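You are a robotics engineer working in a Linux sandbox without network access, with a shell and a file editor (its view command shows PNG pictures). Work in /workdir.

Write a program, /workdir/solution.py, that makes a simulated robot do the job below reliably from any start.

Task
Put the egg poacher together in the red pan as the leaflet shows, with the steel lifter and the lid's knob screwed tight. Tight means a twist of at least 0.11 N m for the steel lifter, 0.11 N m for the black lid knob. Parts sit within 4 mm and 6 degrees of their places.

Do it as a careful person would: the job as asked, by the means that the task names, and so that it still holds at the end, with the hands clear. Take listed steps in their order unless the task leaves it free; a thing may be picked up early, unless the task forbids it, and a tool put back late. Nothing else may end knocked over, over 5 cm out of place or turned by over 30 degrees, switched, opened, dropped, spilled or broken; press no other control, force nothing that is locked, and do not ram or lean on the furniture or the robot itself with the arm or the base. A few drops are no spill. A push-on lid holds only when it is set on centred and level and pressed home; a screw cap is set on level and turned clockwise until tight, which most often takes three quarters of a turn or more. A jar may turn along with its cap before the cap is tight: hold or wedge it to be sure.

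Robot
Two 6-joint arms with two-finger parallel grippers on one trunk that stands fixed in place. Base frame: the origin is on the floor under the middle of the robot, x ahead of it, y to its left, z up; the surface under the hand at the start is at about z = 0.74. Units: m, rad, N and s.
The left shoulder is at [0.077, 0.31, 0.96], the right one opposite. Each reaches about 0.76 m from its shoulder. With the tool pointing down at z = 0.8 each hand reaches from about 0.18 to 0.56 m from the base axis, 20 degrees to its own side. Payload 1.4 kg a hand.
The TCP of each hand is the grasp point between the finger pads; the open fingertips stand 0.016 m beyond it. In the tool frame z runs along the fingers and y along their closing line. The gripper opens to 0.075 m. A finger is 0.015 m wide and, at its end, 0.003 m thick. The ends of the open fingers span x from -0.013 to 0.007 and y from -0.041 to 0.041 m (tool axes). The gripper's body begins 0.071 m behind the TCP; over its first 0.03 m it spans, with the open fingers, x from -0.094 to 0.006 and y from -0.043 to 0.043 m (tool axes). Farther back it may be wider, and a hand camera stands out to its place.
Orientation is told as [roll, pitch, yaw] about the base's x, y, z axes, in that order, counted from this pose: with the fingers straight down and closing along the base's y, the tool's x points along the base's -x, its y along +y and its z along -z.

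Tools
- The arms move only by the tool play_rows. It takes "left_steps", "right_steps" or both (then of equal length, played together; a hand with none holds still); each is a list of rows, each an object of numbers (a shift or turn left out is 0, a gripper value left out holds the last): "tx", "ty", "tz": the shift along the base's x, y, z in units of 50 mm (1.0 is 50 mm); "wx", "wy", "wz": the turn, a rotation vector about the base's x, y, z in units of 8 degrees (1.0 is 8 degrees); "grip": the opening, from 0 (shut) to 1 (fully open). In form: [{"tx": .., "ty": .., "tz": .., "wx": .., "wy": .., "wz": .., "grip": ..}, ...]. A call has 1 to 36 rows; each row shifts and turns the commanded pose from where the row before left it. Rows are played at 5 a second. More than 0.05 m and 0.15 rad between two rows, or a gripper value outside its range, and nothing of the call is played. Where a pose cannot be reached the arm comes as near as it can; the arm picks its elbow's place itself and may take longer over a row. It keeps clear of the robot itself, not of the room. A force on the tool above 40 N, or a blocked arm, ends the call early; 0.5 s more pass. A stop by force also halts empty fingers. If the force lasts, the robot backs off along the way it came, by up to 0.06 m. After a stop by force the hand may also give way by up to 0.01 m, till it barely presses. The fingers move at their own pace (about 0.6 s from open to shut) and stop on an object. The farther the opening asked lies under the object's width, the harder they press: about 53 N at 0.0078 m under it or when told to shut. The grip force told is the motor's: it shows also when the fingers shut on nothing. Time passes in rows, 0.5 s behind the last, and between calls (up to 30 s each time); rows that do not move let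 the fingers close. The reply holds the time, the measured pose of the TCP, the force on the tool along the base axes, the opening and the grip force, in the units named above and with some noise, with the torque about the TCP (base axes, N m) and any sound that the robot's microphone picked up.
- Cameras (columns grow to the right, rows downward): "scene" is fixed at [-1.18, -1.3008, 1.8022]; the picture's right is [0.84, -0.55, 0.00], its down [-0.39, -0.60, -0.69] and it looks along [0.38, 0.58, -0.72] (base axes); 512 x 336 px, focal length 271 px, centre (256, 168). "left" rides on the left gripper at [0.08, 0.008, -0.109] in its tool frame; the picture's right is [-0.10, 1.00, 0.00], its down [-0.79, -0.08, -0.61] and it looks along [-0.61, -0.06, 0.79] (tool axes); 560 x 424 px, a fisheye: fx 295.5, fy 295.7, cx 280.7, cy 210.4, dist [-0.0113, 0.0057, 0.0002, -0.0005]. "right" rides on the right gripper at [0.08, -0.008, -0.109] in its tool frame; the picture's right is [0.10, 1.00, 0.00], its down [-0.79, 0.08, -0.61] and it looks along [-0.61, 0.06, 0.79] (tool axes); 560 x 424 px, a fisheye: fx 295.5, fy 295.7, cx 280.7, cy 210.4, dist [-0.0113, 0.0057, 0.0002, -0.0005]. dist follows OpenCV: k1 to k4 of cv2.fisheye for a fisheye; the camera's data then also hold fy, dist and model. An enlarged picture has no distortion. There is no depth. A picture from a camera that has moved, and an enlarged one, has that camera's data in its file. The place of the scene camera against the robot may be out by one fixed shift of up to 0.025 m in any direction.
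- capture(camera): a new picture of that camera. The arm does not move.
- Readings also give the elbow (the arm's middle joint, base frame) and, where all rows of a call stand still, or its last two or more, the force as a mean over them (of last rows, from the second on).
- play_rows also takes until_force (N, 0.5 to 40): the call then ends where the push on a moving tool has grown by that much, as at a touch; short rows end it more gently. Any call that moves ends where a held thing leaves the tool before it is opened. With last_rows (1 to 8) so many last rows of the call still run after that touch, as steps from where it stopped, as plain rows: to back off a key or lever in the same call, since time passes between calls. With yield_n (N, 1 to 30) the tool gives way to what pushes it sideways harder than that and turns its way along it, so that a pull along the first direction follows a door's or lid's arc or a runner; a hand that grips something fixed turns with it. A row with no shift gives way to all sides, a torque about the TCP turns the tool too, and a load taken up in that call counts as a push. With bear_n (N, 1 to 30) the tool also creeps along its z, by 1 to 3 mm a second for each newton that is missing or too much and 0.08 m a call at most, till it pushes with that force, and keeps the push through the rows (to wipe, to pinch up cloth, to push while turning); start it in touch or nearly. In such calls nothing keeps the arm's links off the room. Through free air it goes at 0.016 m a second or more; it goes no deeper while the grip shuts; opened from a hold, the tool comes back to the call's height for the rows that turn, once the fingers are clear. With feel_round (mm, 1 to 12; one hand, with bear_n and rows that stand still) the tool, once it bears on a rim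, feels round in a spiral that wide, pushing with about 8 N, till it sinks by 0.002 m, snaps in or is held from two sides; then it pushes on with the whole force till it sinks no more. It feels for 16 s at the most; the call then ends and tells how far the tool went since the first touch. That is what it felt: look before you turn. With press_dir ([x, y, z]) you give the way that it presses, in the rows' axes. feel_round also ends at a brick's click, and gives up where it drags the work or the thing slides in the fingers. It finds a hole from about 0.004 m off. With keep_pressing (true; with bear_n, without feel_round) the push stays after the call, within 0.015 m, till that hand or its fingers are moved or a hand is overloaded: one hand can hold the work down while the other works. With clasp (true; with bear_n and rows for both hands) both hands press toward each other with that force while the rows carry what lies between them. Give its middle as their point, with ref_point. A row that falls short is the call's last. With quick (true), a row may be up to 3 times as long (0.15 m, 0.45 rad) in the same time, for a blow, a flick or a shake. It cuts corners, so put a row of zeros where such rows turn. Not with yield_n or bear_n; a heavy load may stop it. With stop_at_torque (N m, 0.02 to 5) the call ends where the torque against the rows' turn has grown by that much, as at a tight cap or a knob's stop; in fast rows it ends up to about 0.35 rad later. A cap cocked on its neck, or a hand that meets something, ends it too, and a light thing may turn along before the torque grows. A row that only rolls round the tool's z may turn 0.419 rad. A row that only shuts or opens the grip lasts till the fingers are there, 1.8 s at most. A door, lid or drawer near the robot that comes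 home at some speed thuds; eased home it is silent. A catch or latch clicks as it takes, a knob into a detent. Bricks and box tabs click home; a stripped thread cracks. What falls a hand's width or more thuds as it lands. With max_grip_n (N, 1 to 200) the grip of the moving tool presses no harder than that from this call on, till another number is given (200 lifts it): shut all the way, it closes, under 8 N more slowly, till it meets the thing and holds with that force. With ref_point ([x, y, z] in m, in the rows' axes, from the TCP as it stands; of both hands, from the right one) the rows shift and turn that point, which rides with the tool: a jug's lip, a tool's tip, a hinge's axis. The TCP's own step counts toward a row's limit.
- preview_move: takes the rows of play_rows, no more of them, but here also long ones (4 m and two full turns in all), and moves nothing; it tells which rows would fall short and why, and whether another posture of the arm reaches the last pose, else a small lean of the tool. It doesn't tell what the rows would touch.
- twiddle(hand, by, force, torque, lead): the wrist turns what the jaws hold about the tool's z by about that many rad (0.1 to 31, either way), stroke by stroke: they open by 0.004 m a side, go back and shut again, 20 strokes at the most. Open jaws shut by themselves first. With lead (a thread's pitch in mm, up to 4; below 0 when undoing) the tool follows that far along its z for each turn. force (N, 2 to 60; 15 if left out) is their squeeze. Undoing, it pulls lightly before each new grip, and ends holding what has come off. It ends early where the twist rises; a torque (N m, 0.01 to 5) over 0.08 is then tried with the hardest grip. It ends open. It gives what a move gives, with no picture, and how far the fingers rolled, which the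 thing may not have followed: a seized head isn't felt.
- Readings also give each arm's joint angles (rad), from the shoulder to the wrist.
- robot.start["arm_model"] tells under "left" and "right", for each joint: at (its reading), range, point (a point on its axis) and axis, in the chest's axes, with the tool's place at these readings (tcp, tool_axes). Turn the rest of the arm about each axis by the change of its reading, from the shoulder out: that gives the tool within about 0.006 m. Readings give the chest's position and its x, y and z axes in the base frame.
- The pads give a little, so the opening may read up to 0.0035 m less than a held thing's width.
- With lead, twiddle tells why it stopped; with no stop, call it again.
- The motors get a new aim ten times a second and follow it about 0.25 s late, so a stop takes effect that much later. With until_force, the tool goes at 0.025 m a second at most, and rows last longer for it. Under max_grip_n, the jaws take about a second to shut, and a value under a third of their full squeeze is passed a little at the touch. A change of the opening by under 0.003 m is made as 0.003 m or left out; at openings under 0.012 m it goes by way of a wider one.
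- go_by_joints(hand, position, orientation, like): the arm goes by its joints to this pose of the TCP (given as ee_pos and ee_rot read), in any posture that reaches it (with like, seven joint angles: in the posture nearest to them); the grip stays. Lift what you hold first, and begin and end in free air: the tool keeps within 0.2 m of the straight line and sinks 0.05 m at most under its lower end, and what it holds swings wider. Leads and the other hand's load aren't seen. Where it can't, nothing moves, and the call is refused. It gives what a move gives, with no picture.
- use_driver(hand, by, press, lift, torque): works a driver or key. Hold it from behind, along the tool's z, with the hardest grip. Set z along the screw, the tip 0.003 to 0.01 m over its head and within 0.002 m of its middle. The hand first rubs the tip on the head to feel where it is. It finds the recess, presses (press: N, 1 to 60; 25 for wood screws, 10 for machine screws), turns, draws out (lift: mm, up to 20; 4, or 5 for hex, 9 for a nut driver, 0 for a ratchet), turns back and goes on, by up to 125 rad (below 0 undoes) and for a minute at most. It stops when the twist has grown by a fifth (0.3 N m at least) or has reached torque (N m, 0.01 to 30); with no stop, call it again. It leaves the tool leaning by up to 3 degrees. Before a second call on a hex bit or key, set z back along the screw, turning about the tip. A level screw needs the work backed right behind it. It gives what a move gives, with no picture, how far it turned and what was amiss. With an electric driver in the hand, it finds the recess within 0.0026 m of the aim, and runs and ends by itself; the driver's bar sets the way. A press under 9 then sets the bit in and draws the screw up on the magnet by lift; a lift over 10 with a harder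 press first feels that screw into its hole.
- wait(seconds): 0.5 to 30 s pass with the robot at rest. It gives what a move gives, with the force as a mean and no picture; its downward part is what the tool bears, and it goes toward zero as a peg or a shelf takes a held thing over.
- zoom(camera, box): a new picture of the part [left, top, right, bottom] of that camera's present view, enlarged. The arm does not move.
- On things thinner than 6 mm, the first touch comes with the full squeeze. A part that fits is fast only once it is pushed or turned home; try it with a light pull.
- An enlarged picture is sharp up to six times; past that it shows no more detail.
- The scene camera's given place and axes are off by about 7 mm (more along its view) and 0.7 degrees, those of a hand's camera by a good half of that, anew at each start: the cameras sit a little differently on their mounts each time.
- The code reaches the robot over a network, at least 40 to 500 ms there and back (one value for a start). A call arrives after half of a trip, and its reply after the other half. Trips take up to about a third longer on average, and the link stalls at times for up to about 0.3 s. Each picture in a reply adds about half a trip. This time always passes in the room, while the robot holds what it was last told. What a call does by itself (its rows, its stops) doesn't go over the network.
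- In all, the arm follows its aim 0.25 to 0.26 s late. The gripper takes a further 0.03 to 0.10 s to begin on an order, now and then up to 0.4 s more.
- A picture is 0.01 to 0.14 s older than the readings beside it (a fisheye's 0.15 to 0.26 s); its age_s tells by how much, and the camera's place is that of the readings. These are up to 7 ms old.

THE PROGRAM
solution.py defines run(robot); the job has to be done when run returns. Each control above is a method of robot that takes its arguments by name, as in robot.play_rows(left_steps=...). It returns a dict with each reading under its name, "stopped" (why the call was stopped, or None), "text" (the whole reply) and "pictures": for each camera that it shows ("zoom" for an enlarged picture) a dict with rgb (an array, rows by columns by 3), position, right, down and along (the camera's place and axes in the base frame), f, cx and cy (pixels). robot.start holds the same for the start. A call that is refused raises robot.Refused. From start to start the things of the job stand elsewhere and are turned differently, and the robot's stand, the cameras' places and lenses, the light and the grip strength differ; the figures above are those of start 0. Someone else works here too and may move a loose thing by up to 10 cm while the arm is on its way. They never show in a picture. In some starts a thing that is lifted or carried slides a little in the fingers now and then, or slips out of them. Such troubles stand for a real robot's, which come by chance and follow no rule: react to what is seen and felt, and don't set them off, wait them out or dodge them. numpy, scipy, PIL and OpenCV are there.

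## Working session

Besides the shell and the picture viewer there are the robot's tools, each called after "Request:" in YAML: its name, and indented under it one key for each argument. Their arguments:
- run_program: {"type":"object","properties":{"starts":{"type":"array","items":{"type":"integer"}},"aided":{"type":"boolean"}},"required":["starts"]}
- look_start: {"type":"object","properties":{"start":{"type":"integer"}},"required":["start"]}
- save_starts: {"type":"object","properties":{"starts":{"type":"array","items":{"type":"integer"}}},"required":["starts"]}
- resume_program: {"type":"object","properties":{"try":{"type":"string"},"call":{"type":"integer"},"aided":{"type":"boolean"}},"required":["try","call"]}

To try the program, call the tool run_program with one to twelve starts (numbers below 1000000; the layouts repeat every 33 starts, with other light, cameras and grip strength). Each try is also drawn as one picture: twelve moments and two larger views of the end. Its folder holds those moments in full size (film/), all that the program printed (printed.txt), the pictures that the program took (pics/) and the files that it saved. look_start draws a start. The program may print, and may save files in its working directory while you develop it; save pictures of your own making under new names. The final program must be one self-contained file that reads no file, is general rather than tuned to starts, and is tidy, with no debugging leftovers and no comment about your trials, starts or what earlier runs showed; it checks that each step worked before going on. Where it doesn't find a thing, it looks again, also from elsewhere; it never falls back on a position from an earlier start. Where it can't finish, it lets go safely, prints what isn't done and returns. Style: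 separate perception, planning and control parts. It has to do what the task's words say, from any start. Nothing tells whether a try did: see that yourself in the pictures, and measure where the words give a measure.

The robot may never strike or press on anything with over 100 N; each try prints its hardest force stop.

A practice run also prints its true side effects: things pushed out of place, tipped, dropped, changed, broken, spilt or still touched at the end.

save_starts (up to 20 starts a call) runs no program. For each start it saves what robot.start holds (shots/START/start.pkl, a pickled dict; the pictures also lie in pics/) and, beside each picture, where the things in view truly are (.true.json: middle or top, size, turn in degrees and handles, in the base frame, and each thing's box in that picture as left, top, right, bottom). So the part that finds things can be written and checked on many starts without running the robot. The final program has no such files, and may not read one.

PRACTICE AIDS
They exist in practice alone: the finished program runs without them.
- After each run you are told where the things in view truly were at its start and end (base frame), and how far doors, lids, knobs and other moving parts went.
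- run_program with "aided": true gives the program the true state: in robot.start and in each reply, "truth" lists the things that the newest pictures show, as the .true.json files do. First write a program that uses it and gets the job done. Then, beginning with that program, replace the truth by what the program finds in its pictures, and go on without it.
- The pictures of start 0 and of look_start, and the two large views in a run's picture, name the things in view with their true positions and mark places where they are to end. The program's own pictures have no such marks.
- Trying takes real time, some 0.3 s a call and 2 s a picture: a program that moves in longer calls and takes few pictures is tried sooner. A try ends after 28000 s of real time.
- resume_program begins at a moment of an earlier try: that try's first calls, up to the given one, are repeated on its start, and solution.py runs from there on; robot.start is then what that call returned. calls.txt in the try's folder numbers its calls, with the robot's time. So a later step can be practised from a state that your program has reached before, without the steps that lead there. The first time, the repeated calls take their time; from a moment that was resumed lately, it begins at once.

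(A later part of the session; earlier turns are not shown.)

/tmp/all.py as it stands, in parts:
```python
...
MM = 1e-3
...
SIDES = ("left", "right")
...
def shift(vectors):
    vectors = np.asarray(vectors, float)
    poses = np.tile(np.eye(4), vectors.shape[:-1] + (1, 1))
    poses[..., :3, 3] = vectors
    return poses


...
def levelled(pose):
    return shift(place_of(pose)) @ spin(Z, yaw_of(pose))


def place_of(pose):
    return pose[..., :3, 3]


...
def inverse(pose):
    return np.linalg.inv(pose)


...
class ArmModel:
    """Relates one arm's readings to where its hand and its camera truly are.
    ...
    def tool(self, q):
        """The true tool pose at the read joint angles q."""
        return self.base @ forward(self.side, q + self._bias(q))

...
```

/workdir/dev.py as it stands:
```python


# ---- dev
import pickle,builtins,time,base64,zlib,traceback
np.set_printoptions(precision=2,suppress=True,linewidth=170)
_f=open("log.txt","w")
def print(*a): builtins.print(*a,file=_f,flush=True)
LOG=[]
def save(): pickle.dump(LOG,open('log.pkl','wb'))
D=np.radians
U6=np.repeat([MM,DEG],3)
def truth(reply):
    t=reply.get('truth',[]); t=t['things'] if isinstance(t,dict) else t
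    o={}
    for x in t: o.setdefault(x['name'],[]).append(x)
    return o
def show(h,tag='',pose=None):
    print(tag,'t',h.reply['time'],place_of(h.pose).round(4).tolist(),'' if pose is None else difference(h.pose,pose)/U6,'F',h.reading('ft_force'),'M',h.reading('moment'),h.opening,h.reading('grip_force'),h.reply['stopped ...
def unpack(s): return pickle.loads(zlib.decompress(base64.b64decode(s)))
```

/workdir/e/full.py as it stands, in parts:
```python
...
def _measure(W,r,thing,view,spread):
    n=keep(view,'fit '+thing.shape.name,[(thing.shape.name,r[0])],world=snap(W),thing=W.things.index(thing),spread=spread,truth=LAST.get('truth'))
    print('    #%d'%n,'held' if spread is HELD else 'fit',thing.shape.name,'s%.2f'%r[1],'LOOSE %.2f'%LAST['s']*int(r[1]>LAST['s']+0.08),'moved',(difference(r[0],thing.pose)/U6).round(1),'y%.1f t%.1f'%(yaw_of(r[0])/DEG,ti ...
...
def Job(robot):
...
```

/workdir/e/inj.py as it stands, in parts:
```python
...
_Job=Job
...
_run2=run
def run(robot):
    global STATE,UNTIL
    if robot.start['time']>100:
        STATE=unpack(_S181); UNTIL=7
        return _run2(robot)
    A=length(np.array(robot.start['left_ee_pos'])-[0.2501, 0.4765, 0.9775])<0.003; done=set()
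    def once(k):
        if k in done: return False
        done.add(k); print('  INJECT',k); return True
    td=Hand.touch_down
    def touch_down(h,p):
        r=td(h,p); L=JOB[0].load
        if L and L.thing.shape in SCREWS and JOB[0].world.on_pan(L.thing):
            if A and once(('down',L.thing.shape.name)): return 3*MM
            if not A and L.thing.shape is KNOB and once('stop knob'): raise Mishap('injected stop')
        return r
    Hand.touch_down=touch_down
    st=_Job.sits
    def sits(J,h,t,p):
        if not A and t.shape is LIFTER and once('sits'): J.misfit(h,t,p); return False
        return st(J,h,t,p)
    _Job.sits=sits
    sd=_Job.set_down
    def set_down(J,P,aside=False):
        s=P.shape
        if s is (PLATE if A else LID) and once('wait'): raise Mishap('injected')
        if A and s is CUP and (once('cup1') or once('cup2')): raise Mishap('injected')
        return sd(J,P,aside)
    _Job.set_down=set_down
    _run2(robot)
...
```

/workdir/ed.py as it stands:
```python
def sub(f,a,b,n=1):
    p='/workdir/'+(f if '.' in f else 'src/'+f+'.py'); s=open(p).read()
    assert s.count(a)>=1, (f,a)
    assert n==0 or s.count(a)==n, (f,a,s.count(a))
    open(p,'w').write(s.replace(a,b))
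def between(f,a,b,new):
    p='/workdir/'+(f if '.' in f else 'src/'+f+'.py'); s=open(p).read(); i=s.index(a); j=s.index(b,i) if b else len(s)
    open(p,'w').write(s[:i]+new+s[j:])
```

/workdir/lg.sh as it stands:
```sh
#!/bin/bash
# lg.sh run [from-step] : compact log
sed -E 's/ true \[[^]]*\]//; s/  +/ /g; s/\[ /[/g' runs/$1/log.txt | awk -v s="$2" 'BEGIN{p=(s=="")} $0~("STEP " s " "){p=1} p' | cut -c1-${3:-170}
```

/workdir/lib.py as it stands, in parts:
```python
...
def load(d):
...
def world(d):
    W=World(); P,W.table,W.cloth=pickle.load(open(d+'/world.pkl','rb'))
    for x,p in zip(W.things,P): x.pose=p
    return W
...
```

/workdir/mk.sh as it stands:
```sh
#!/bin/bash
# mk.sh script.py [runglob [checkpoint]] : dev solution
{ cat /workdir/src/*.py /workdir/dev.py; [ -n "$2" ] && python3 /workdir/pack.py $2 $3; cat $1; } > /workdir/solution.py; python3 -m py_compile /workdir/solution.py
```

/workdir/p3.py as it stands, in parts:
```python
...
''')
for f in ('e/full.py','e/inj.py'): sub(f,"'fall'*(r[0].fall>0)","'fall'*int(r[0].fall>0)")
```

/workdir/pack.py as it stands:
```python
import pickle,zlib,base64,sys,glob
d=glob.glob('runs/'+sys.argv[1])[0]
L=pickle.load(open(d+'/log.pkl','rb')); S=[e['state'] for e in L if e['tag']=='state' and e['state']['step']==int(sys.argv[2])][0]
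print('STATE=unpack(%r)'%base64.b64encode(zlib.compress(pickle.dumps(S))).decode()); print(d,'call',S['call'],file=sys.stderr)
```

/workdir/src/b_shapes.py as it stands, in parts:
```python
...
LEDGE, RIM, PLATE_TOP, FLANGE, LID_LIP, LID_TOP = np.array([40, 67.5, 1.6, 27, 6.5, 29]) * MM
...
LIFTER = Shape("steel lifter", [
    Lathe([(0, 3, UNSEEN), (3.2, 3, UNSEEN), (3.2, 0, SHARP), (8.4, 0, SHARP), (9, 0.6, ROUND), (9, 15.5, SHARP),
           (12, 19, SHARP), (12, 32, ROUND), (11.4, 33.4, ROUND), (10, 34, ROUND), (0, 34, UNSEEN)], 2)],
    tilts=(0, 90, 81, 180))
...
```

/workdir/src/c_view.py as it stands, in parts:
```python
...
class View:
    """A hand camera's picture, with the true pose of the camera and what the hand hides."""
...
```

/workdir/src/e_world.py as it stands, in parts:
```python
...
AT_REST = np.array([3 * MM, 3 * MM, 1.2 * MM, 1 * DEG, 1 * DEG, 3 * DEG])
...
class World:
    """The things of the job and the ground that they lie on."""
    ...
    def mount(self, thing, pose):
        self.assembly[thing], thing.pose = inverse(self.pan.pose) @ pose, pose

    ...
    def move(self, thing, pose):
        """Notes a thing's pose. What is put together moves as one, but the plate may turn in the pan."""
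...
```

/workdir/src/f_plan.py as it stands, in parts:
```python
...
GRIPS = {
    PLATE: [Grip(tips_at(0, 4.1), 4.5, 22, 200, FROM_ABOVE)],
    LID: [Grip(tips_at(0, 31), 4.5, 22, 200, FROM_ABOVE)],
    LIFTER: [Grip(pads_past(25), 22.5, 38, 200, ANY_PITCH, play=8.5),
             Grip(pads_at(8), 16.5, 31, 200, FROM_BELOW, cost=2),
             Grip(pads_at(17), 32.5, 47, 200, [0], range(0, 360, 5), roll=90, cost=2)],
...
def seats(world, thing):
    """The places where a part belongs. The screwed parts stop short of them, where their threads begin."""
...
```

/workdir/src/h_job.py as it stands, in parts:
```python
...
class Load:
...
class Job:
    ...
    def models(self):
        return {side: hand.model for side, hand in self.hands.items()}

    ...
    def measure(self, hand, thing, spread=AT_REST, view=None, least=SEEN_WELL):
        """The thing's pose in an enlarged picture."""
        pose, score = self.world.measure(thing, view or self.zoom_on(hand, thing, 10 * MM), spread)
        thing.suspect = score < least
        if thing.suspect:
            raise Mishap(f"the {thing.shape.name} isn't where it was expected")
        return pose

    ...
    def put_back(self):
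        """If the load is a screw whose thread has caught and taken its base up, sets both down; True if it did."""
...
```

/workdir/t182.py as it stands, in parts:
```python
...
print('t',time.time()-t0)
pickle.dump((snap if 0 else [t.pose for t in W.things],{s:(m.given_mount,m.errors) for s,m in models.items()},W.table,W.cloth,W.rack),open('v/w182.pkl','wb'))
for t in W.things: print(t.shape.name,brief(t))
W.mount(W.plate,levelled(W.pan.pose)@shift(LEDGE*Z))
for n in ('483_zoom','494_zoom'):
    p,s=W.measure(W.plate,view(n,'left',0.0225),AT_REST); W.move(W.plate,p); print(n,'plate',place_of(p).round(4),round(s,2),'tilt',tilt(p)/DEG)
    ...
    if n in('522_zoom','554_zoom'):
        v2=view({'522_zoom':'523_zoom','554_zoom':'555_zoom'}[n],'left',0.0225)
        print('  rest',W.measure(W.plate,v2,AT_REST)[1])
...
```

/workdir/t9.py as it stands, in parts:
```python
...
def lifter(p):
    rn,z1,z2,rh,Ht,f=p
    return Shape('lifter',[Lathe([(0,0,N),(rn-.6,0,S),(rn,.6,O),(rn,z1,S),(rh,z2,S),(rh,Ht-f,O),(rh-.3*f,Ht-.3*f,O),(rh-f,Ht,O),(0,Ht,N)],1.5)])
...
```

Request:
resume_program:
  try: "052_start181"
  call: 685
  aided: true

```text
start 181: the program ran to its end; ended at 1286 s after 160 calls; force stops 0; side effects: none; picture: runs/055_start181/film.png
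truly, at the start (base frame, m): red poacher pan middle [0.524, 0.196, 0.774], turned -90.0 degrees; cup plate middle [0.529, 0.523, 0.767], turned -94.0 degrees; poaching cup middle [0.572, 0.356, 0.773], turned -15.0 degrees; poaching cup middle [0.296, 0.364, 0.767], turned 146.0 degrees; poaching cup middle [0.392, 0.021, 0.773], turned 62.0 degrees; poaching cup middle [0.318, -0.114, 0.768], turned 106.0 degrees; glass lid middle [0.535, -0.151, 0.773], turned -90.0 degrees; steel lifter middle [0.666, 0.469, 0.752], turned -20.0 degrees; black lid knob middle [0.621, 0.044, 0.767], turned -139.0 degrees; cream draining board middle [0.489, -0.105, 0.745], turned -90.0 degrees; grey draining board middle [0.477, 0.479, 0.749], turned -94.0 degrees
truly, at the end (base frame, m): red poacher pan middle [0.524, 0.196, 0.774], turned -90.0 degrees; cup plate middle [0.523, 0.197, 0.788], turned -90.0 degrees; poaching cup middle [0.558, 0.162, 0.778], turned -44.0 degrees; poaching cup middle [0.296, 0.364, 0.767], turned 146.0 degrees; poaching cup middle [0.487, 0.233, 0.778], turned 134.0 degrees; poaching cup middle [0.487, 0.161, 0.778], turned -134.0 degrees; glass lid middle [0.535, -0.151, 0.773], turned -90.0 degrees; steel lifter middle [0.523, 0.197, 0.799], turned 169.0 degrees; black lid knob middle [0.621, 0.044, 0.767], turned -139.0 degrees; grey draining board middle [0.477, 0.479, 0.749], turned -94.0 degrees
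```

```bash
cd /workdir; r=$(ls runs | tail -1); echo $r; ./lg.sh $r | head -90
```

```text
055_start181
[685 0s] STEP 5 put a cup in m1 cpu 1 mem 114
 refit pan 4 0.68
 refit glass lid 5 0.69
 watch cup 0.43
 refit cup 4 0.31
 refit lid knob 5 0.63
 search cup s0.52 [0.294, 0.355, 0.77] y132 t22 4 cpu 22
 look_at cup right [0.259, 0.203, 0.935] q [1.18 0.6 1.31 0.5 -0.11 -0.12]
 #15 fit cup s0.64 moved [0. 0. -0. 0. 0. 0.] y147.1 t16.5 y146 t17 err [-1. -0.9 0.9]
 #16 refind cup s0.64 [0.295, 0.363, 0.768] y147 t17 y146 t17 err [-1. -0.9 0.9]
 placing stop [0.461, 0.379, 0.756] tilt 19 q [0.02 0.32 2.42 -0.34 -0.49 -0.47]
 watch cup 0.67
 #18 held cup s0.62 moved [0. -0.4 -0.6 -0.2 0.5 -1.1] y-141.7 t18.9 y-147 t19 err [2.8 -2.8 0. ]
 approached [-0.1 -0.1 -0. -0. 0.2 0.2] F [-0.1 0. 0.4]
 down -0.7 [-0.5 -0.5 -0.2 0. 0.2 -0.1] F [0.7 0.1 -0.1]
[735 1151s] PICK cup [0.466, 0.384, 0.778] y-140 t19 cost 5.0
 watch cup 0.85
 #20 fit cup s0.85 LOOSE 0.69 moved [-0.3 -0.2 0.3 -0.4 0.7 76.2] y-142.2 t0.4 y-143 t0 err [2.2 -3.3 2.2]
 #21 refind cup s0.70 [0.459, 0.378, 0.775] y-142 t0 y-143 t0 err [2.2 -3.3 2.2]
 #22 fit cup s0.81 moved [1. 0.7 -1.4 0.4 -0.5 -0.7] y-142.9 t0.3 y-143 t0 err [3. -2.8 0.8]
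 approached [-0.4 0.2 -0.7 0.4 -0.1 0.1] F [-0.7 -0.4 1.1]
 #23 held cup s0.79 moved [1.6 -0.2 0.5 0.3 -0. -0.4] y-143.4 t0.4 y-144 t0 err [3.4 -2.6 1.6]
 picked left grip0 pitch -0 w 0.0154 F [0.6 -0.5 0.4] q [0.23 0.7 1.49 0.96 0.01 -0.42]
 placing goal [0.49, 0.158, 0.754] tilt 0 q [-0.27 0.88 1.29 0.98 0.03 -1.06]
 #25 held cup s0.79 moved [0.2 -0.6 -0. -0.1 -0. 0. ] y-136.2 t0.9 y-136 t1 err [0.8 -5. 0.8]
 #26 fit cup plate s0.80 moved [-1.6 -2.1 2.8 0.2 -0.2 0.2] y-0.5 t0.3 y-90 t0 err [0.2 -6.4 2. ]
 approached [-0.2 -0.2 -0.4 0.2 0.4 0.2] F [0. -0.4 -0.1]
 #27 held cup s0.72 moved [-0.2 0.3 0. -0.1 0.1 0.1] y-135.2 t0.5 y-134 t1 err [0.8 -5.1 0.9]
 #28 fit cup plate s0.77 moved [-0.2 0.6 0.4 0.1 -0.2 -0. ] y-0.5 t0.2 y-90 t0 err [0. -5.7 2.4]
 approached [0.2 0.1 0.4 0. -0. 0. ] F [-0.5 -0.8 0.8]
 down -0.8 [0.5 0.2 -0.5 0.1 0.2 0. ] F [-0.5 1.3 0. ]
 #29 fit cup plate s0.76 moved [-0.8 0. 0.1 -0.2 -0.6 -0.8] y-1.3 t0.6 y-90 t0 err [0.2 -5.7 2.5]
 #30 fit cup s0.72 moved [0.6 -0.3 -0.8 -0. -0.1 0.7] y-134.8 t0.1 y-134 t0 err [1.8 -5.2 1. ]
 MISFIT cup [1.9 -0.8 -0.9 -0.1 -0.1 1.6]
[779 1203s] STEP 6 put a cup in m0 cpu 35 mem 318
[779 1203s] PICK cup [0.575, 0.351, 0.773] y-16 t0 cost 5.5
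 #33 fit cup s0.79 moved [0. 0. 0. -0. -0. 0.] y-10.2 t1.1 y-10 t0 err [2.6 -2.8 2. ]
 #34 refind cup s0.79 [0.578, 0.351, 0.775] y-10 t1 y-10 t0 err [2.6 -2.8 2. ]
 #35 fit cup s0.84 moved [-1.1 -2.2 -0.9 0.4 1.2 -0.2] y-10.5 t0.2 y-10 t0 err [1.9 -5.1 1.1]
 approached [-0.2 0.3 -0.5 -0. 0.1 -0.3] F [-0.1 -0.5 -0.1]
 #36 held cup s0.78 moved [0.9 1. 0.7 0.2 -0.3 -0. ] y-10.4 t0.6 y-11 t1 err [3.2 -4.6 2.5]
 picked left grip0 pitch 30 w 0.0154 F [-0.1 0.3 -0.1] q [0.12 0.86 1.23 0.56 0.17 0.28]
 placing goal [0.558, 0.155, 0.757] tilt 0 q [-0.24 0.91 1.25 0.53 0.28 0.5 ]
 #38 held cup s0.81 moved [0.5 0. 0.3 0. -0.1 0.1] y-45.7 t1.2 y-46 t1 err [0.4 -4.9 1.6]
 #39 fit cup plate s0.81 moved [-0.1 0.6 -0. 0.3 -0. 1.2] y-0.1 t0.3 y-90 t0 err [0.2 -5.2 2.5]
 approached [0. -0. -0.6 -0. 0.4 -0.3] F [-1.4 0.3 -0.3]
 #40 held cup s0.83 moved [-0.6 0.1 0.1 0.1 0. 0.1] y-45.3 t0.5 y-44 t1 err [0.9 -4.6 1.5]
 #41 fit cup plate s0.78 moved [0.2 0.8 0.1 0.4 -0.1 0.3] y0.2 t0.4 y-90 t0 err [0.4 -4.4 2.5]
 approached [1. -0.5 2.5 -0.1 -0.4 -0.1] F [0.4 -0.6 -0.3]
 down -0.4 [-0.1 0.7 0.3 -0.1 0. -0.1] F [0.3 0.6 -0.6]
 #42 fit cup plate s0.82 moved [0.2 -0.2 0.1 0.2 -0.2 0.1] y0.3 t0.3 y-90 t0 err [0.7 -4.6 2.6]
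 #43 fit cup s0.78 moved [0.2 0.2 0.1 -0.2 -0.1 0.6] y-44.2 t0.2 y-44 t0 err [1.2 -4.4 2. ]
 MISFIT cup [-0.1 0.4 0. -0.2 -0.1 0.5]
Not done: put a cup in; check the cups; put the lid on; set the knob on its stud; screw the knob tight.
[845 1286s] END cpu 45 mem 332
```

```bash
cd /workdir; grep -c INJECT solution.py; grep -n "def put_back" solution.py; ls runs | tail -3
```

```text
1
2189:    def put_back(self):
052_start187
054_start181
055_start181
```

```bash
cd /workdir; python3 - <<'E'
from ed import *
sub('e/inj.py',"    _run2(robot)\nwrapm","""    td0=_Job.to_do
    _Job.to_do=lambda J:[s for s in td0(J) if 'cups' not in s[0] and ('a cup' not in s[0] or A and not any(c in J.world.assembly for c in J.world.cups))]
    _run2(robot)
wrapm""")
E
./mk.sh e/inj.py; tail -8 solution.py | cut -c1-200
```

```text
        if s is (PLATE if A else LID) and once('wait'): raise Mishap('injected')
        if A and s is CUP and (once('cup1') or once('cup2')): raise Mishap('injected')
        return sd(J,P,aside)
    _Job.set_down=set_down
    td0=_Job.to_do
    _Job.to_do=lambda J:[s for s in td0(J) if 'cups' not in s[0] and ('a cup' not in s[0] or A and not any(c in J.world.assembly for c in J.world.cups))]
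    _run2(robot)
wrapm(_Job,'put_back',lambda J,r:r and print('  PUT BACK'))
```

Request:
run_program:
  starts: [182,184]
  aided: true

```text
start 182: the program ran to its end; ended at 2293 s after 1008 calls; force stops 0; side effects: poach lifter on the floor; picture: runs/056_start182/film.png
truly, at the start (base frame, m): red poacher pan middle [0.557, 0.118, 0.774], turned -88.0 degrees; cup plate middle [0.568, 0.479, 0.767], turned -90.0 degrees; poaching cup middle [0.54, 0.301, 0.773], turned -136.0 degrees; poaching cup middle [0.355, 0.394, 0.769], turned -1.0 degrees; poaching cup middle [0.542, -0.051, 0.773], turned 93.0 degrees; poaching cup middle [0.364, -0.039, 0.769], turned 13.0 degrees; glass lid middle [0.46, -0.241, 0.773], turned 98.0 degrees; steel lifter middle [0.412, 0.514, 0.762], turned -11.0 degrees; black lid knob middle [0.45, -0.031, 0.767], turned 174.0 degrees; grey draining board middle [0.52, 0.431, 0.749], turned -90.0 degrees
truly, at the end (base frame, m): red poacher pan middle [0.557, 0.118, 0.774], turned -88.0 degrees; cup plate middle [0.556, 0.118, 0.788], turned -89.0 degrees; poaching cup middle [0.564, 0.33, 0.773], turned -170.0 degrees; poaching cup middle [0.446, 0.349, 0.773], turned -49.0 degrees; poaching cup middle [0.542, -0.051, 0.773], turned 93.0 degrees; poaching cup middle [0.364, -0.039, 0.769], turned 13.0 degrees; glass lid middle [0.46, -0.241, 0.773], turned 98.0 degrees; steel lifter middle [0.447, 0.031, 0.017], turned -94.0 degrees; black lid knob middle [0.45, -0.031, 0.767], turned 174.0 degrees; grey draining board middle [0.52, 0.431, 0.749], turned -90.0 degrees

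start 184: the program ran to its end; ended at 959 s after 561 calls; force stops 0; side effects: poach lifter is still touched; poach lifter does not stay where it was left; poach plate does not stay where it was left; picture: runs/056_start184/film.png
truly, at the start (base frame, m): red poacher pan middle [0.484, 0.14, 0.774], turned -90.0 degrees; cup plate middle [0.46, 0.5, 0.767], turned -90.0 degrees; poaching cup middle [0.293, 0.212, 0.763], turned 27.0 degrees; poaching cup middle [0.422, 0.326, 0.773], turned 83.0 degrees; poaching cup middle [0.288, 0.009, 0.768], turned 95.0 degrees; poaching cup middle [0.418, -0.047, 0.773], turned -23.0 degrees; glass lid middle [0.485, -0.201, 0.773], turned -90.0 degrees; steel lifter middle [0.545, 0.318, 0.762], turned -76.0 degrees; black lid knob middle [0.55, -0.009, 0.767], turned 77.0 degrees; cream draining board middle [0.439, -0.155, 0.745], turned -90.0 degrees; grey draining board middle [0.413, 0.451, 0.749], turned -90.0 degrees; leaflet middle [0.729, 0.16, 0.873], turned -92.0 degrees
truly, at the end (base frame, m): red poacher pan middle [0.484, 0.14, 0.774], turned -90.0 degrees; cup plate middle [0.487, 0.139, 1.023], turned -91.0 degrees; poaching cup middle [0.293, 0.212, 0.763], turned 27.0 degrees; poaching cup middle [0.422, 0.326, 0.773], turned 83.0 degrees; poaching cup middle [0.288, 0.009, 0.768], turned 95.0 degrees; poaching cup middle [0.418, -0.047, 0.773], turned -23.0 degrees; glass lid middle [0.485, -0.201, 0.773], turned -90.0 degrees; steel lifter middle [0.486, 0.14, 1.04], turned -48.0 degrees; black lid knob middle [0.55, -0.009, 0.767], turned 77.0 degrees; leaflet middle [0.729, 0.16, 0.873], turned -92.0 degrees; cream draining board middle [0.439, -0.155, 0.745],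 turned -90.0 degrees; napkin middle [0.626, -0.42, 0.763], its own corners [[0.633, -0.435, 0.741], [0.689, -0.501, 0.745], [0.702, -0.429, 0.771], [0.507, -0.333, 0.743]], 23% lying open; grey draining board middle [0.413, 0.451, 0.749], turned -90.0 degrees
```

```bash
cd /workdir; for r in $(ls runs | tail -2); do echo == $r; ./lg.sh $r | grep -A7 "INJECT\|EXC" | cut -c1-150 | head -70; ./lg.sh $r | grep "STEP\|Mishap\|PUT BACK\|END\|LET GO\|Not done\|together\|TEXT\|STOPPED"; done
```

```text
== 056_start182
 INJECT wait
Mishap: injected.
[146 276s] STEP 3 put the cup plate into the pan m2 cpu 127 mem 444
 LET GO
 placing stop [0.45, 0.672, 0.74] tilt 0 q [0.8 1.01 1.2 0.55 0.24 0.43]
 down -1.2 [-0.8 -0.8 -0.7 -0.4 -0.2 0. ] F [0.1 0.6 2.3]
 refit pan 5 0.78
 refit cup plate 4 0.62
--
 INJECT cup1
Mishap: injected.
[504 1024s] STEP 8 set the steel lifter on its stud m4 cpu 350 mem 481
 LET GO
 placing stop [0.452, 0.354, 0.75] tilt 0 q [-0.03 0.95 1.21 1.15 -0.07 0.75]
 down -0.1 [-0.1 -0.1 0.3 0.2 0.2 -0.2] F [-0.9 -0.5 0.1]
 search steel lifter s0.47 [0.502, 0.517, 0.763] y0 t4 9 cpu 392
 refit pan 5 0.7
--
 INJECT cup2
Mishap: injected.
[594 1244s] STEP 9 set the steel lifter on its stud m5 cpu 431 mem 481
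 LET GO
 placing stop [0.572, 0.338, 0.75] tilt 0 q [0.08 1. 1.06 0.94 0.03 -0.12]
 down 0.2 [0.9 -0. 0.4 0.2 -0.2 -0.1] F [-0.7 0.8 1.6]
 search steel lifter s0.49 [0.628, 0.45, 0.761] y-178 t72 9 cpu 475
 refit pan 5 0.72
[0 0s] STEP 0 find the parts m0 cpu 1 mem 114
[45 102s] STEP 1 put the cup plate into the pan m0 cpu 75 mem 424
[66 129s] STOPPED stopped in row 9 (left hand): the held thing left the tool; the commanded pose is now the measured one
Mishap: stopped in row 9 (left hand): the held thing left the tool; the commanded pose is now the measured one.
[66 129s] STEP 2 put the cup plate into the pan m1 cpu 76 mem 424
Mishap: injected.
[146 276s] STEP 3 put the cup plate into the pan m2 cpu 127 mem 444
 LET GO
[259 468s] STEP 4 set the steel lifter on its stud m0 cpu 169 mem 447
Mishap: the fingers missed the steel lifter.
[275 494s] STEP 5 set the steel lifter on its stud m1 cpu 175 mem 447
[346 639s] STOPPED stopped in row 27 (left hand): the held thing left the tool; the commanded pose is now the measured one
Mishap: stopped in row 27 (left hand): the held thing left the tool; the commanded pose is now the measured one.
[346 639s] STEP 6 set the steel lifter on its stud m2 cpu 215 mem 447
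 TEXT ['heard: thud, thud, thud']
Mishap: the steel lifter isn't to be seen.
[413 803s] STEP 7 set the steel lifter on its stud m3 cpu 276 mem 467
Mishap: injected.
[504 1024s] STEP 8 set the steel lifter on its stud m4 cpu 350 mem 481
 LET GO
Mishap: injected.
[594 1244s] STEP 9 set the steel lifter on its stud m5 cpu 431 mem 481
 LET GO
Mishap: the steel lifter isn't to be seen.
[665 1413s] STEP 10 set the steel lifter on its stud m6 cpu 498 mem 487
Mishap: the steel lifter isn't to be seen.
[733 1586s] STEP 11 set the steel lifter on its stud m7 cpu 562 mem 487
Mishap: the steel lifter isn't to be seen.
[799 1744s] STEP 12 set the steel lifter on its stud m8 cpu 627 mem 487
Mishap: the steel lifter isn't to be seen.
[867 1934s] STEP 13 set the steel lifter on its stud m9 cpu 694 mem 491
Mishap: the steel lifter isn't to be seen.
[935 2105s] STEP 14 set the steel lifter on its stud m10 cpu 753 mem 496
Mishap: the steel lifter isn't to be seen.
Not done: set the steel lifter on its stud; screw the steel lifter tight; square the cup plate in the pan; put a cup in; put a cup in; put a cup in; put a cup in; put the
[1008 2293s] END cpu 818 mem 509
== 056_start184
 INJECT sits
 #160 fit cup plate s0.77 moved [0.2 -0.4 0.2 -0.2 -0.6 -0.7] y0.1 t0.6 y-90 t0 err [-5.3 4.3 0.9]
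 #161 fit steel lifter s0.78 moved [0.1 -0.4 0.1 0.1 0.3 -0. ] y35.4 t0.3 y-48 t0 err [-5.1 4.3 1.4]
 MISFIT steel lifter [-0. 0. -0. 0.1 0.3 -0. ]
[513 899s] PICK steel lifter [0.478, 0.144, 0.806] y35 t0 cost 0.7
 #163 fit steel lifter s0.74 moved [-0. -0. -0. -0. 0. -0.] y35.4 t0.3 y-48 t0 err [-4.6 4.6 0.5]
 #164 refind steel lifter s0.74 [0.478, 0.145, 0.805] y35 t0 y-48 t0 err [-4.6 4.6 0.5]
 #165 fit steel lifter s0.75 moved [-0.9 0.4 0.6 0.1 0. -0. ] y35.3 t0.4 y-48 t0 err [-5.5 5. 1. ]
--
EXC Traceback (most recent call last):
 File "solution.py", line 2652, in take_step
 try: _take(J)
 ~~~~~^^^
 File "solution.py", line 2522, in take_step
 self.to_do()[0][1]()
 ~~~~~~~~~~~~~~~~~~^^
 File "solution.py", line 2409, in fit_part
--
EXC Traceback (most recent call last):
 File "solution.py", line 2652, in take_step
 try: _take(J)
 ~~~~~^^^
 File "solution.py", line 2516, in take_step
 self.recover()
 ~~~~~~~~~~~~^^
 File "solution.py", line 2476, in recover
--
EXC Traceback (most recent call last):
 File "solution.py", line 2652, in take_step
 try: _take(J)
 ~~~~~^^^
 File "solution.py", line 2516, in take_step
 self.recover()
 ~~~~~~~~~~~~^^
 File "solution.py", line 2476, in recover
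--
EXC Traceback (most recent call last):
 File "solution.py", line 2652, in take_step
 try: _take(J)
 ~~~~~^^^
 File "solution.py", line 2516, in take_step
 self.recover()
 ~~~~~~~~~~~~^^
 File "solution.py", line 2476, in recover
--
EXC Traceback (most recent call last):
 File "solution.py", line 2652, in take_step
 try: _take(J)
 ~~~~~^^^
 File "solution.py", line 2516, in take_step
 self.recover()
 ~~~~~~~~~~~~^^
 File "solution.py", line 2476, in recover
--
EXC Traceback (most recent call last):
 File "solution.py", line 2652, in take_step
 try: _take(J)
 ~~~~~^^^
 File "solution.py", line 2516, in take_step
 self.recover()
 ~~~~~~~~~~~~^^
 File "solution.py", line 2476, in recover
--
EXC Traceback (most recent call last):
 File "solution.py", line 2652, in take_step
 try: _take(J)
 ~~~~~^^^
 File "solution.py", line 2516, in take_step
 self.recover()
 ~~~~~~~~~~~~^^
[0 0s] STEP 0 find the parts m0 cpu 1 mem 114
[66 173s] STEP 1 put the cup plate into the pan m0 cpu 88 mem 512
Mishap: the steel lifter isn't to be seen.
[66 173s] STEP 2 put the cup plate into the pan m1 cpu 88 mem 512
[164 343s] STEP 3 set the steel lifter on its stud m0 cpu 122 mem 512
[238 446s] STOPPED stopped in row 6 (left hand): the held thing left the tool; the commanded pose is now the measured one
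Mishap: stopped in row 6 (left hand): the held thing left the tool; the commanded pose is now the measured one.
[238 446s] STEP 4 set the steel lifter on its stud m1 cpu 133 mem 512
Mishap: the fingers missed the steel lifter.
[302 581s] STEP 5 set the steel lifter on its stud m2 cpu 183 mem 512
Mishap: Thing(shape=<<run_path>.Shape object at 0x7fbe7397e5d0>, pose=array([[1. , -0. , 0. , 0.48],
[534 924s] STEP 6 set the steel lifter on its stud m3 cpu 241 mem 512
Mishap: Thing(shape=<<run_path>.Shape object at 0x7fbe7397e5d0>, pose=array([[1. , -0. , 0. , 0.47],
[537 928s] STEP 7 set the steel lifter on its stud m4 cpu 242 mem 512
Mishap: Thing(shape=<<run_path>.Shape object at 0x7fbe7397e5d0>, pose=array([[1. , -0. , 0. , 0.47],
[540 932s] STEP 8 set the steel lifter on its stud m5 cpu 242 mem 512
Mishap: Thing(shape=<<run_path>.Shape object at 0x7fbe7397e5d0>, pose=array([[1. , -0. , 0. , 0.47],
[543 936s] STEP 9 set the steel lifter on its stud m6 cpu 243 mem 512
Mishap: Thing(shape=<<run_path>.Shape object at 0x7fbe7397e5d0>, pose=array([[1. , -0. , 0. , 0.47],
[546 940s] STEP 10 set the steel lifter on its stud m7 cpu 244 mem 512
Mishap: Thing(shape=<<run_path>.Shape object at 0x7fbe7397e5d0>, pose=array([[1. , -0. , 0. , 0.47],
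[549 944s] STEP 11 set the steel lifter on its stud m8 cpu 244 mem 512
Mishap: Thing(shape=<<run_path>.Shape object at 0x7fbe7397e5d0>, pose=array([[1. , -0. , 0. , 0.48],
[552 949s] STEP 12 set the steel lifter on its stud m9 cpu 245 mem 512
Mishap: Thing(shape=<<run_path>.Shape object at 0x7fbe7397e5d0>, pose=array([[1. , -0. , 0. , 0.49],
[555 952s] STEP 13 set the steel lifter on its stud m10 cpu 245 mem 512
Mishap: Thing(shape=<<run_path>.Shape object at 0x7fbe7397e5d0>, pose=array([[1. , -0. , 0. , 0.48],
 TEXT ['left hand out of reach, approached as far as the arm can: row 2 (row 2: joint 4 at its end (1 is at the shoulder); short by 0.005 m and 0.0 rad)']
[561 959s] END cpu 246 mem 512
```

```bash
cd /workdir; grep -m1 -A45 "^EXC" runs/056_start184/log.txt | grep -v "^ *[~^]*$" | tail -12 | cut -c1-170; ./lg.sh 056_start182 | awk '/STEP 4 /,/STEP 6 /' | grep -v "watch\|refit" | cut -c1-150 | tail -32
cat > t182b.py <<'E'
from lib import *
import json,types
P,M,table,cloth,rack=pickle.load(open('v/w182.pkl','rb')); models={s:ArmModel(s,*M[s]) for s in SIDES}
def pic(n):
    p={k:np.array(v) if isinstance(v,list) else v for k,v in json.load(open(f'runs/052_start182/pics/{n}.json')).items()}
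    p['rgb']=cv2.imread(f'runs/052_start182/pics/{n}.png')[...,::-1].copy(); return p
view=lambda n:View(pic(n),models['left'],0.0225)
for n in ('483_zoom','494_zoom','523_zoom','555_zoom'):
    W=World(); W.table,W.cloth,W.rack=table,cloth,rack
    for t,p in zip(W.things,P): t.pose=p
    W.mount(W.plate,levelled(W.pan.pose)@shift(LEDGE*Z)); W.move(W.plate,W.measure(W.plate,view('494_zoom'),AT_REST)[0])
    v=view(n); seat,=seats(W,W.lifter); held=inverse(v.tool)@levelled(v.tool); held[:3,3]=np.array([11.6,.6,27.2])*MM
    held[:3,:3]=v.tool[:3,:3].T; W.lifter.pose=v.tool@held
    class H:
        pose=v.tool; opening=0.0225
        def zoom_on(s,c,r): return v
        def bear(s,p): print('  bear',p)
        def approach(s,poses,within): print('  approach',((place_of(poses)-place_of(v.tool))/MM).round(1).tolist())
        def touch_down(s,p): print('  touch down: lifter off its seat by',((place_of(p@held)-place_of(seat.pose))/MM).round(1))
        def open_to(s,o): print('  open',o)
        def glide(s,p,**k): print('  up')
    J=Job.__new__(Job); J.world=W; J.load=Load(H(),GRIPS[LIFTER][0],W.lifter,held)
    print(n,'lifter over seat',((place_of(W.lifter.pose)-place_of(seat.pose))/MM).round(1)); print(' ->',J.put_back(),J.load is None)
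E
python3 t182b.py
```

```text
       [ 0.  ,  0.  ,  1.  ,  0.79],
       [ 0.  ,  0.  ,  0.  ,  1.  ]]), former=None, candidates=[], suspect=False) is not in list.
[534 924s] STEP 6 set the steel lifter on its stud m3 cpu 241 mem 512
EXC Traceback (most recent call last):
  File "solution.py", line 2652, in take_step
    try: _take(J)
  File "solution.py", line 2516, in take_step
    self.recover()
  File "solution.py", line 2476, in recover
    self.get_clear(keep_load=self.mishaps < 2)
  File "solution.py", line 2468, in get_clear
    self.put_back()
[259 468s] STEP 4 set the steel lifter on its stud m0 cpu 169 mem 447
[259 468s] PICK steel lifter [0.421, 0.521, 0.762] y175 t91 cost 24.2
 #98 fit steel lifter s0.66 moved [-0. -0. 0. -0. 0. -0.] y172.2 t92.1 y-9 t91 err [5.7 9.2 1. ]
 #99 refind steel lifter s0.65 [0.418, 0.523, 0.763] y172 t92 y-9 t91 err [5.7 9.2 1. ]
 #100 fit steel lifter s0.66 moved [1.4 -2. 0.4 -0.1 0. -0.4] y172.1 t92.0 y-9 t91 err [7. 7.2 1.5]
 approached [0.3 -0.3 0.3 0.1 -0.2 -0.3] F [0.6 0.5 -0.7]
Mishap: the fingers missed the steel lifter.
[275 494s] STEP 5 set the steel lifter on its stud m1 cpu 175 mem 447
 search steel lifter s0.60 [0.424, 0.507, 0.752] y-123 t62 9 cpu 208
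 look_at steel lifter left [0.431, 0.507, 0.822] q [0.54 0.88 1.2 1.1 0.05 -0.25]
 #124 fit steel lifter s0.69 moved [0. 0. -0.1 0.1 0. -0. ] y-177.7 t91.2 y2 t91 err [8. 7.2 0.1]
 #125 refind steel lifter s0.69 [0.42, 0.515, 0.762] y-178 t91 y2 t91 err [8. 7.2 0.1]
[323 603s] PICK steel lifter [0.42, 0.515, 0.762] y-178 t91 cost 21.7
 look_at steel lifter left [0.428, 0.515, 0.829] q [0.56 0.88 1.17 1.13 0.05 -0.24]
 #127 fit steel lifter s0.69 moved [-0. -0. 0.1 0.1 0. -0. ] y-177.2 t91.0 y2 t91 err [6.9 8.6 -0.1]
 #128 refind steel lifter s0.69 [0.419, 0.517, 0.762] y-177 t91 y2 t91 err [6.9 8.6 -0.1]
 #129 fit steel lifter s0.65 moved [-0.4 -1.2 1.7 0.8 0.1 0.2] y-179.4 t91.8 y2 t91 err [6.6 7.4 1.3]
 approached [-0.4 0. -0.8 0.2 0. -0.2] F [0.3 0.4 -0.5]
 #130 held steel lifter s0.74 moved [-1.7 0.5 -0.5 -0.4 -0.1 0.8] y-177.0 t91.3 y4 t91 err [6.8 7.8 1.5]
 picked left grip0 pitch -39 w 0.0218 F [0.5 -0.1 -0.5] q [0.28 0.66 1.89 0.43 -0.84 -1.3 ]
 placing stop [0.46, 0.372, 0.75] tilt 0 q [-0.19 0.73 2.05 0.26 -0.62 1.81]
[346 639s] STOPPED stopped in row 27 (left hand): the held thing left the tool; the commanded pose is now the measured one
Mishap: stopped in row 27 (left hand): the held thing left the tool; the commanded pose is now the measured one.
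[346 639s] STEP 6 set the steel lifter on its stud m2 cpu 215 mem 447
483_zoom lifter over seat [ 1.   1.5 28.8]
 -> False False
494_zoom lifter over seat [-0.1 -1.8 13.3]
 -> False False
523_zoom lifter over seat [-0.7  0.1 19.8]
  bear 1.5
  approach [[0.1, 0.2, 0.0], [0.1, 0.2, -9.0], [0.1, 0.2, -18.0]]
  touch down: lifter off its seat by [-0.6  0.4 -0.3]
  open 0.038
  up
 -> True True
555_zoom lifter over seat [-1.2  7.9 27.5]
  bear 1.5
  approach [[0.9, -7.3, 0.0], [0.9, -7.3, -12.7], [0.9, -7.3, -25.4]]
  touch down: lifter off its seat by [-0.3  0.6  0. ]
  open 0.038
  up
 -> True True
```

```bash
cd /workdir; sed -i 's/thing=W.things.index(thing),spread/thing=W.things.index(thing) if thing in W.things else -1,spread/' e/full.py e/inj.py; cat src/*.py > solution.py; python3 -m py_compile solution.py; python3 -m pyflakes solution.py 2>&1 | head; grep -n "\.index(\|open(\|pickle\|truth" solution.py; awk 'length>120' solution.py; md5sum solution.py; diff solution_051.py solution.py | grep -c '^[<>]'; cp solution.py solution_057.py
```

```text
python3.13: No module named pyflakes
1c847ac7be0012b9881c40b078bfa59a  solution.py
61
```

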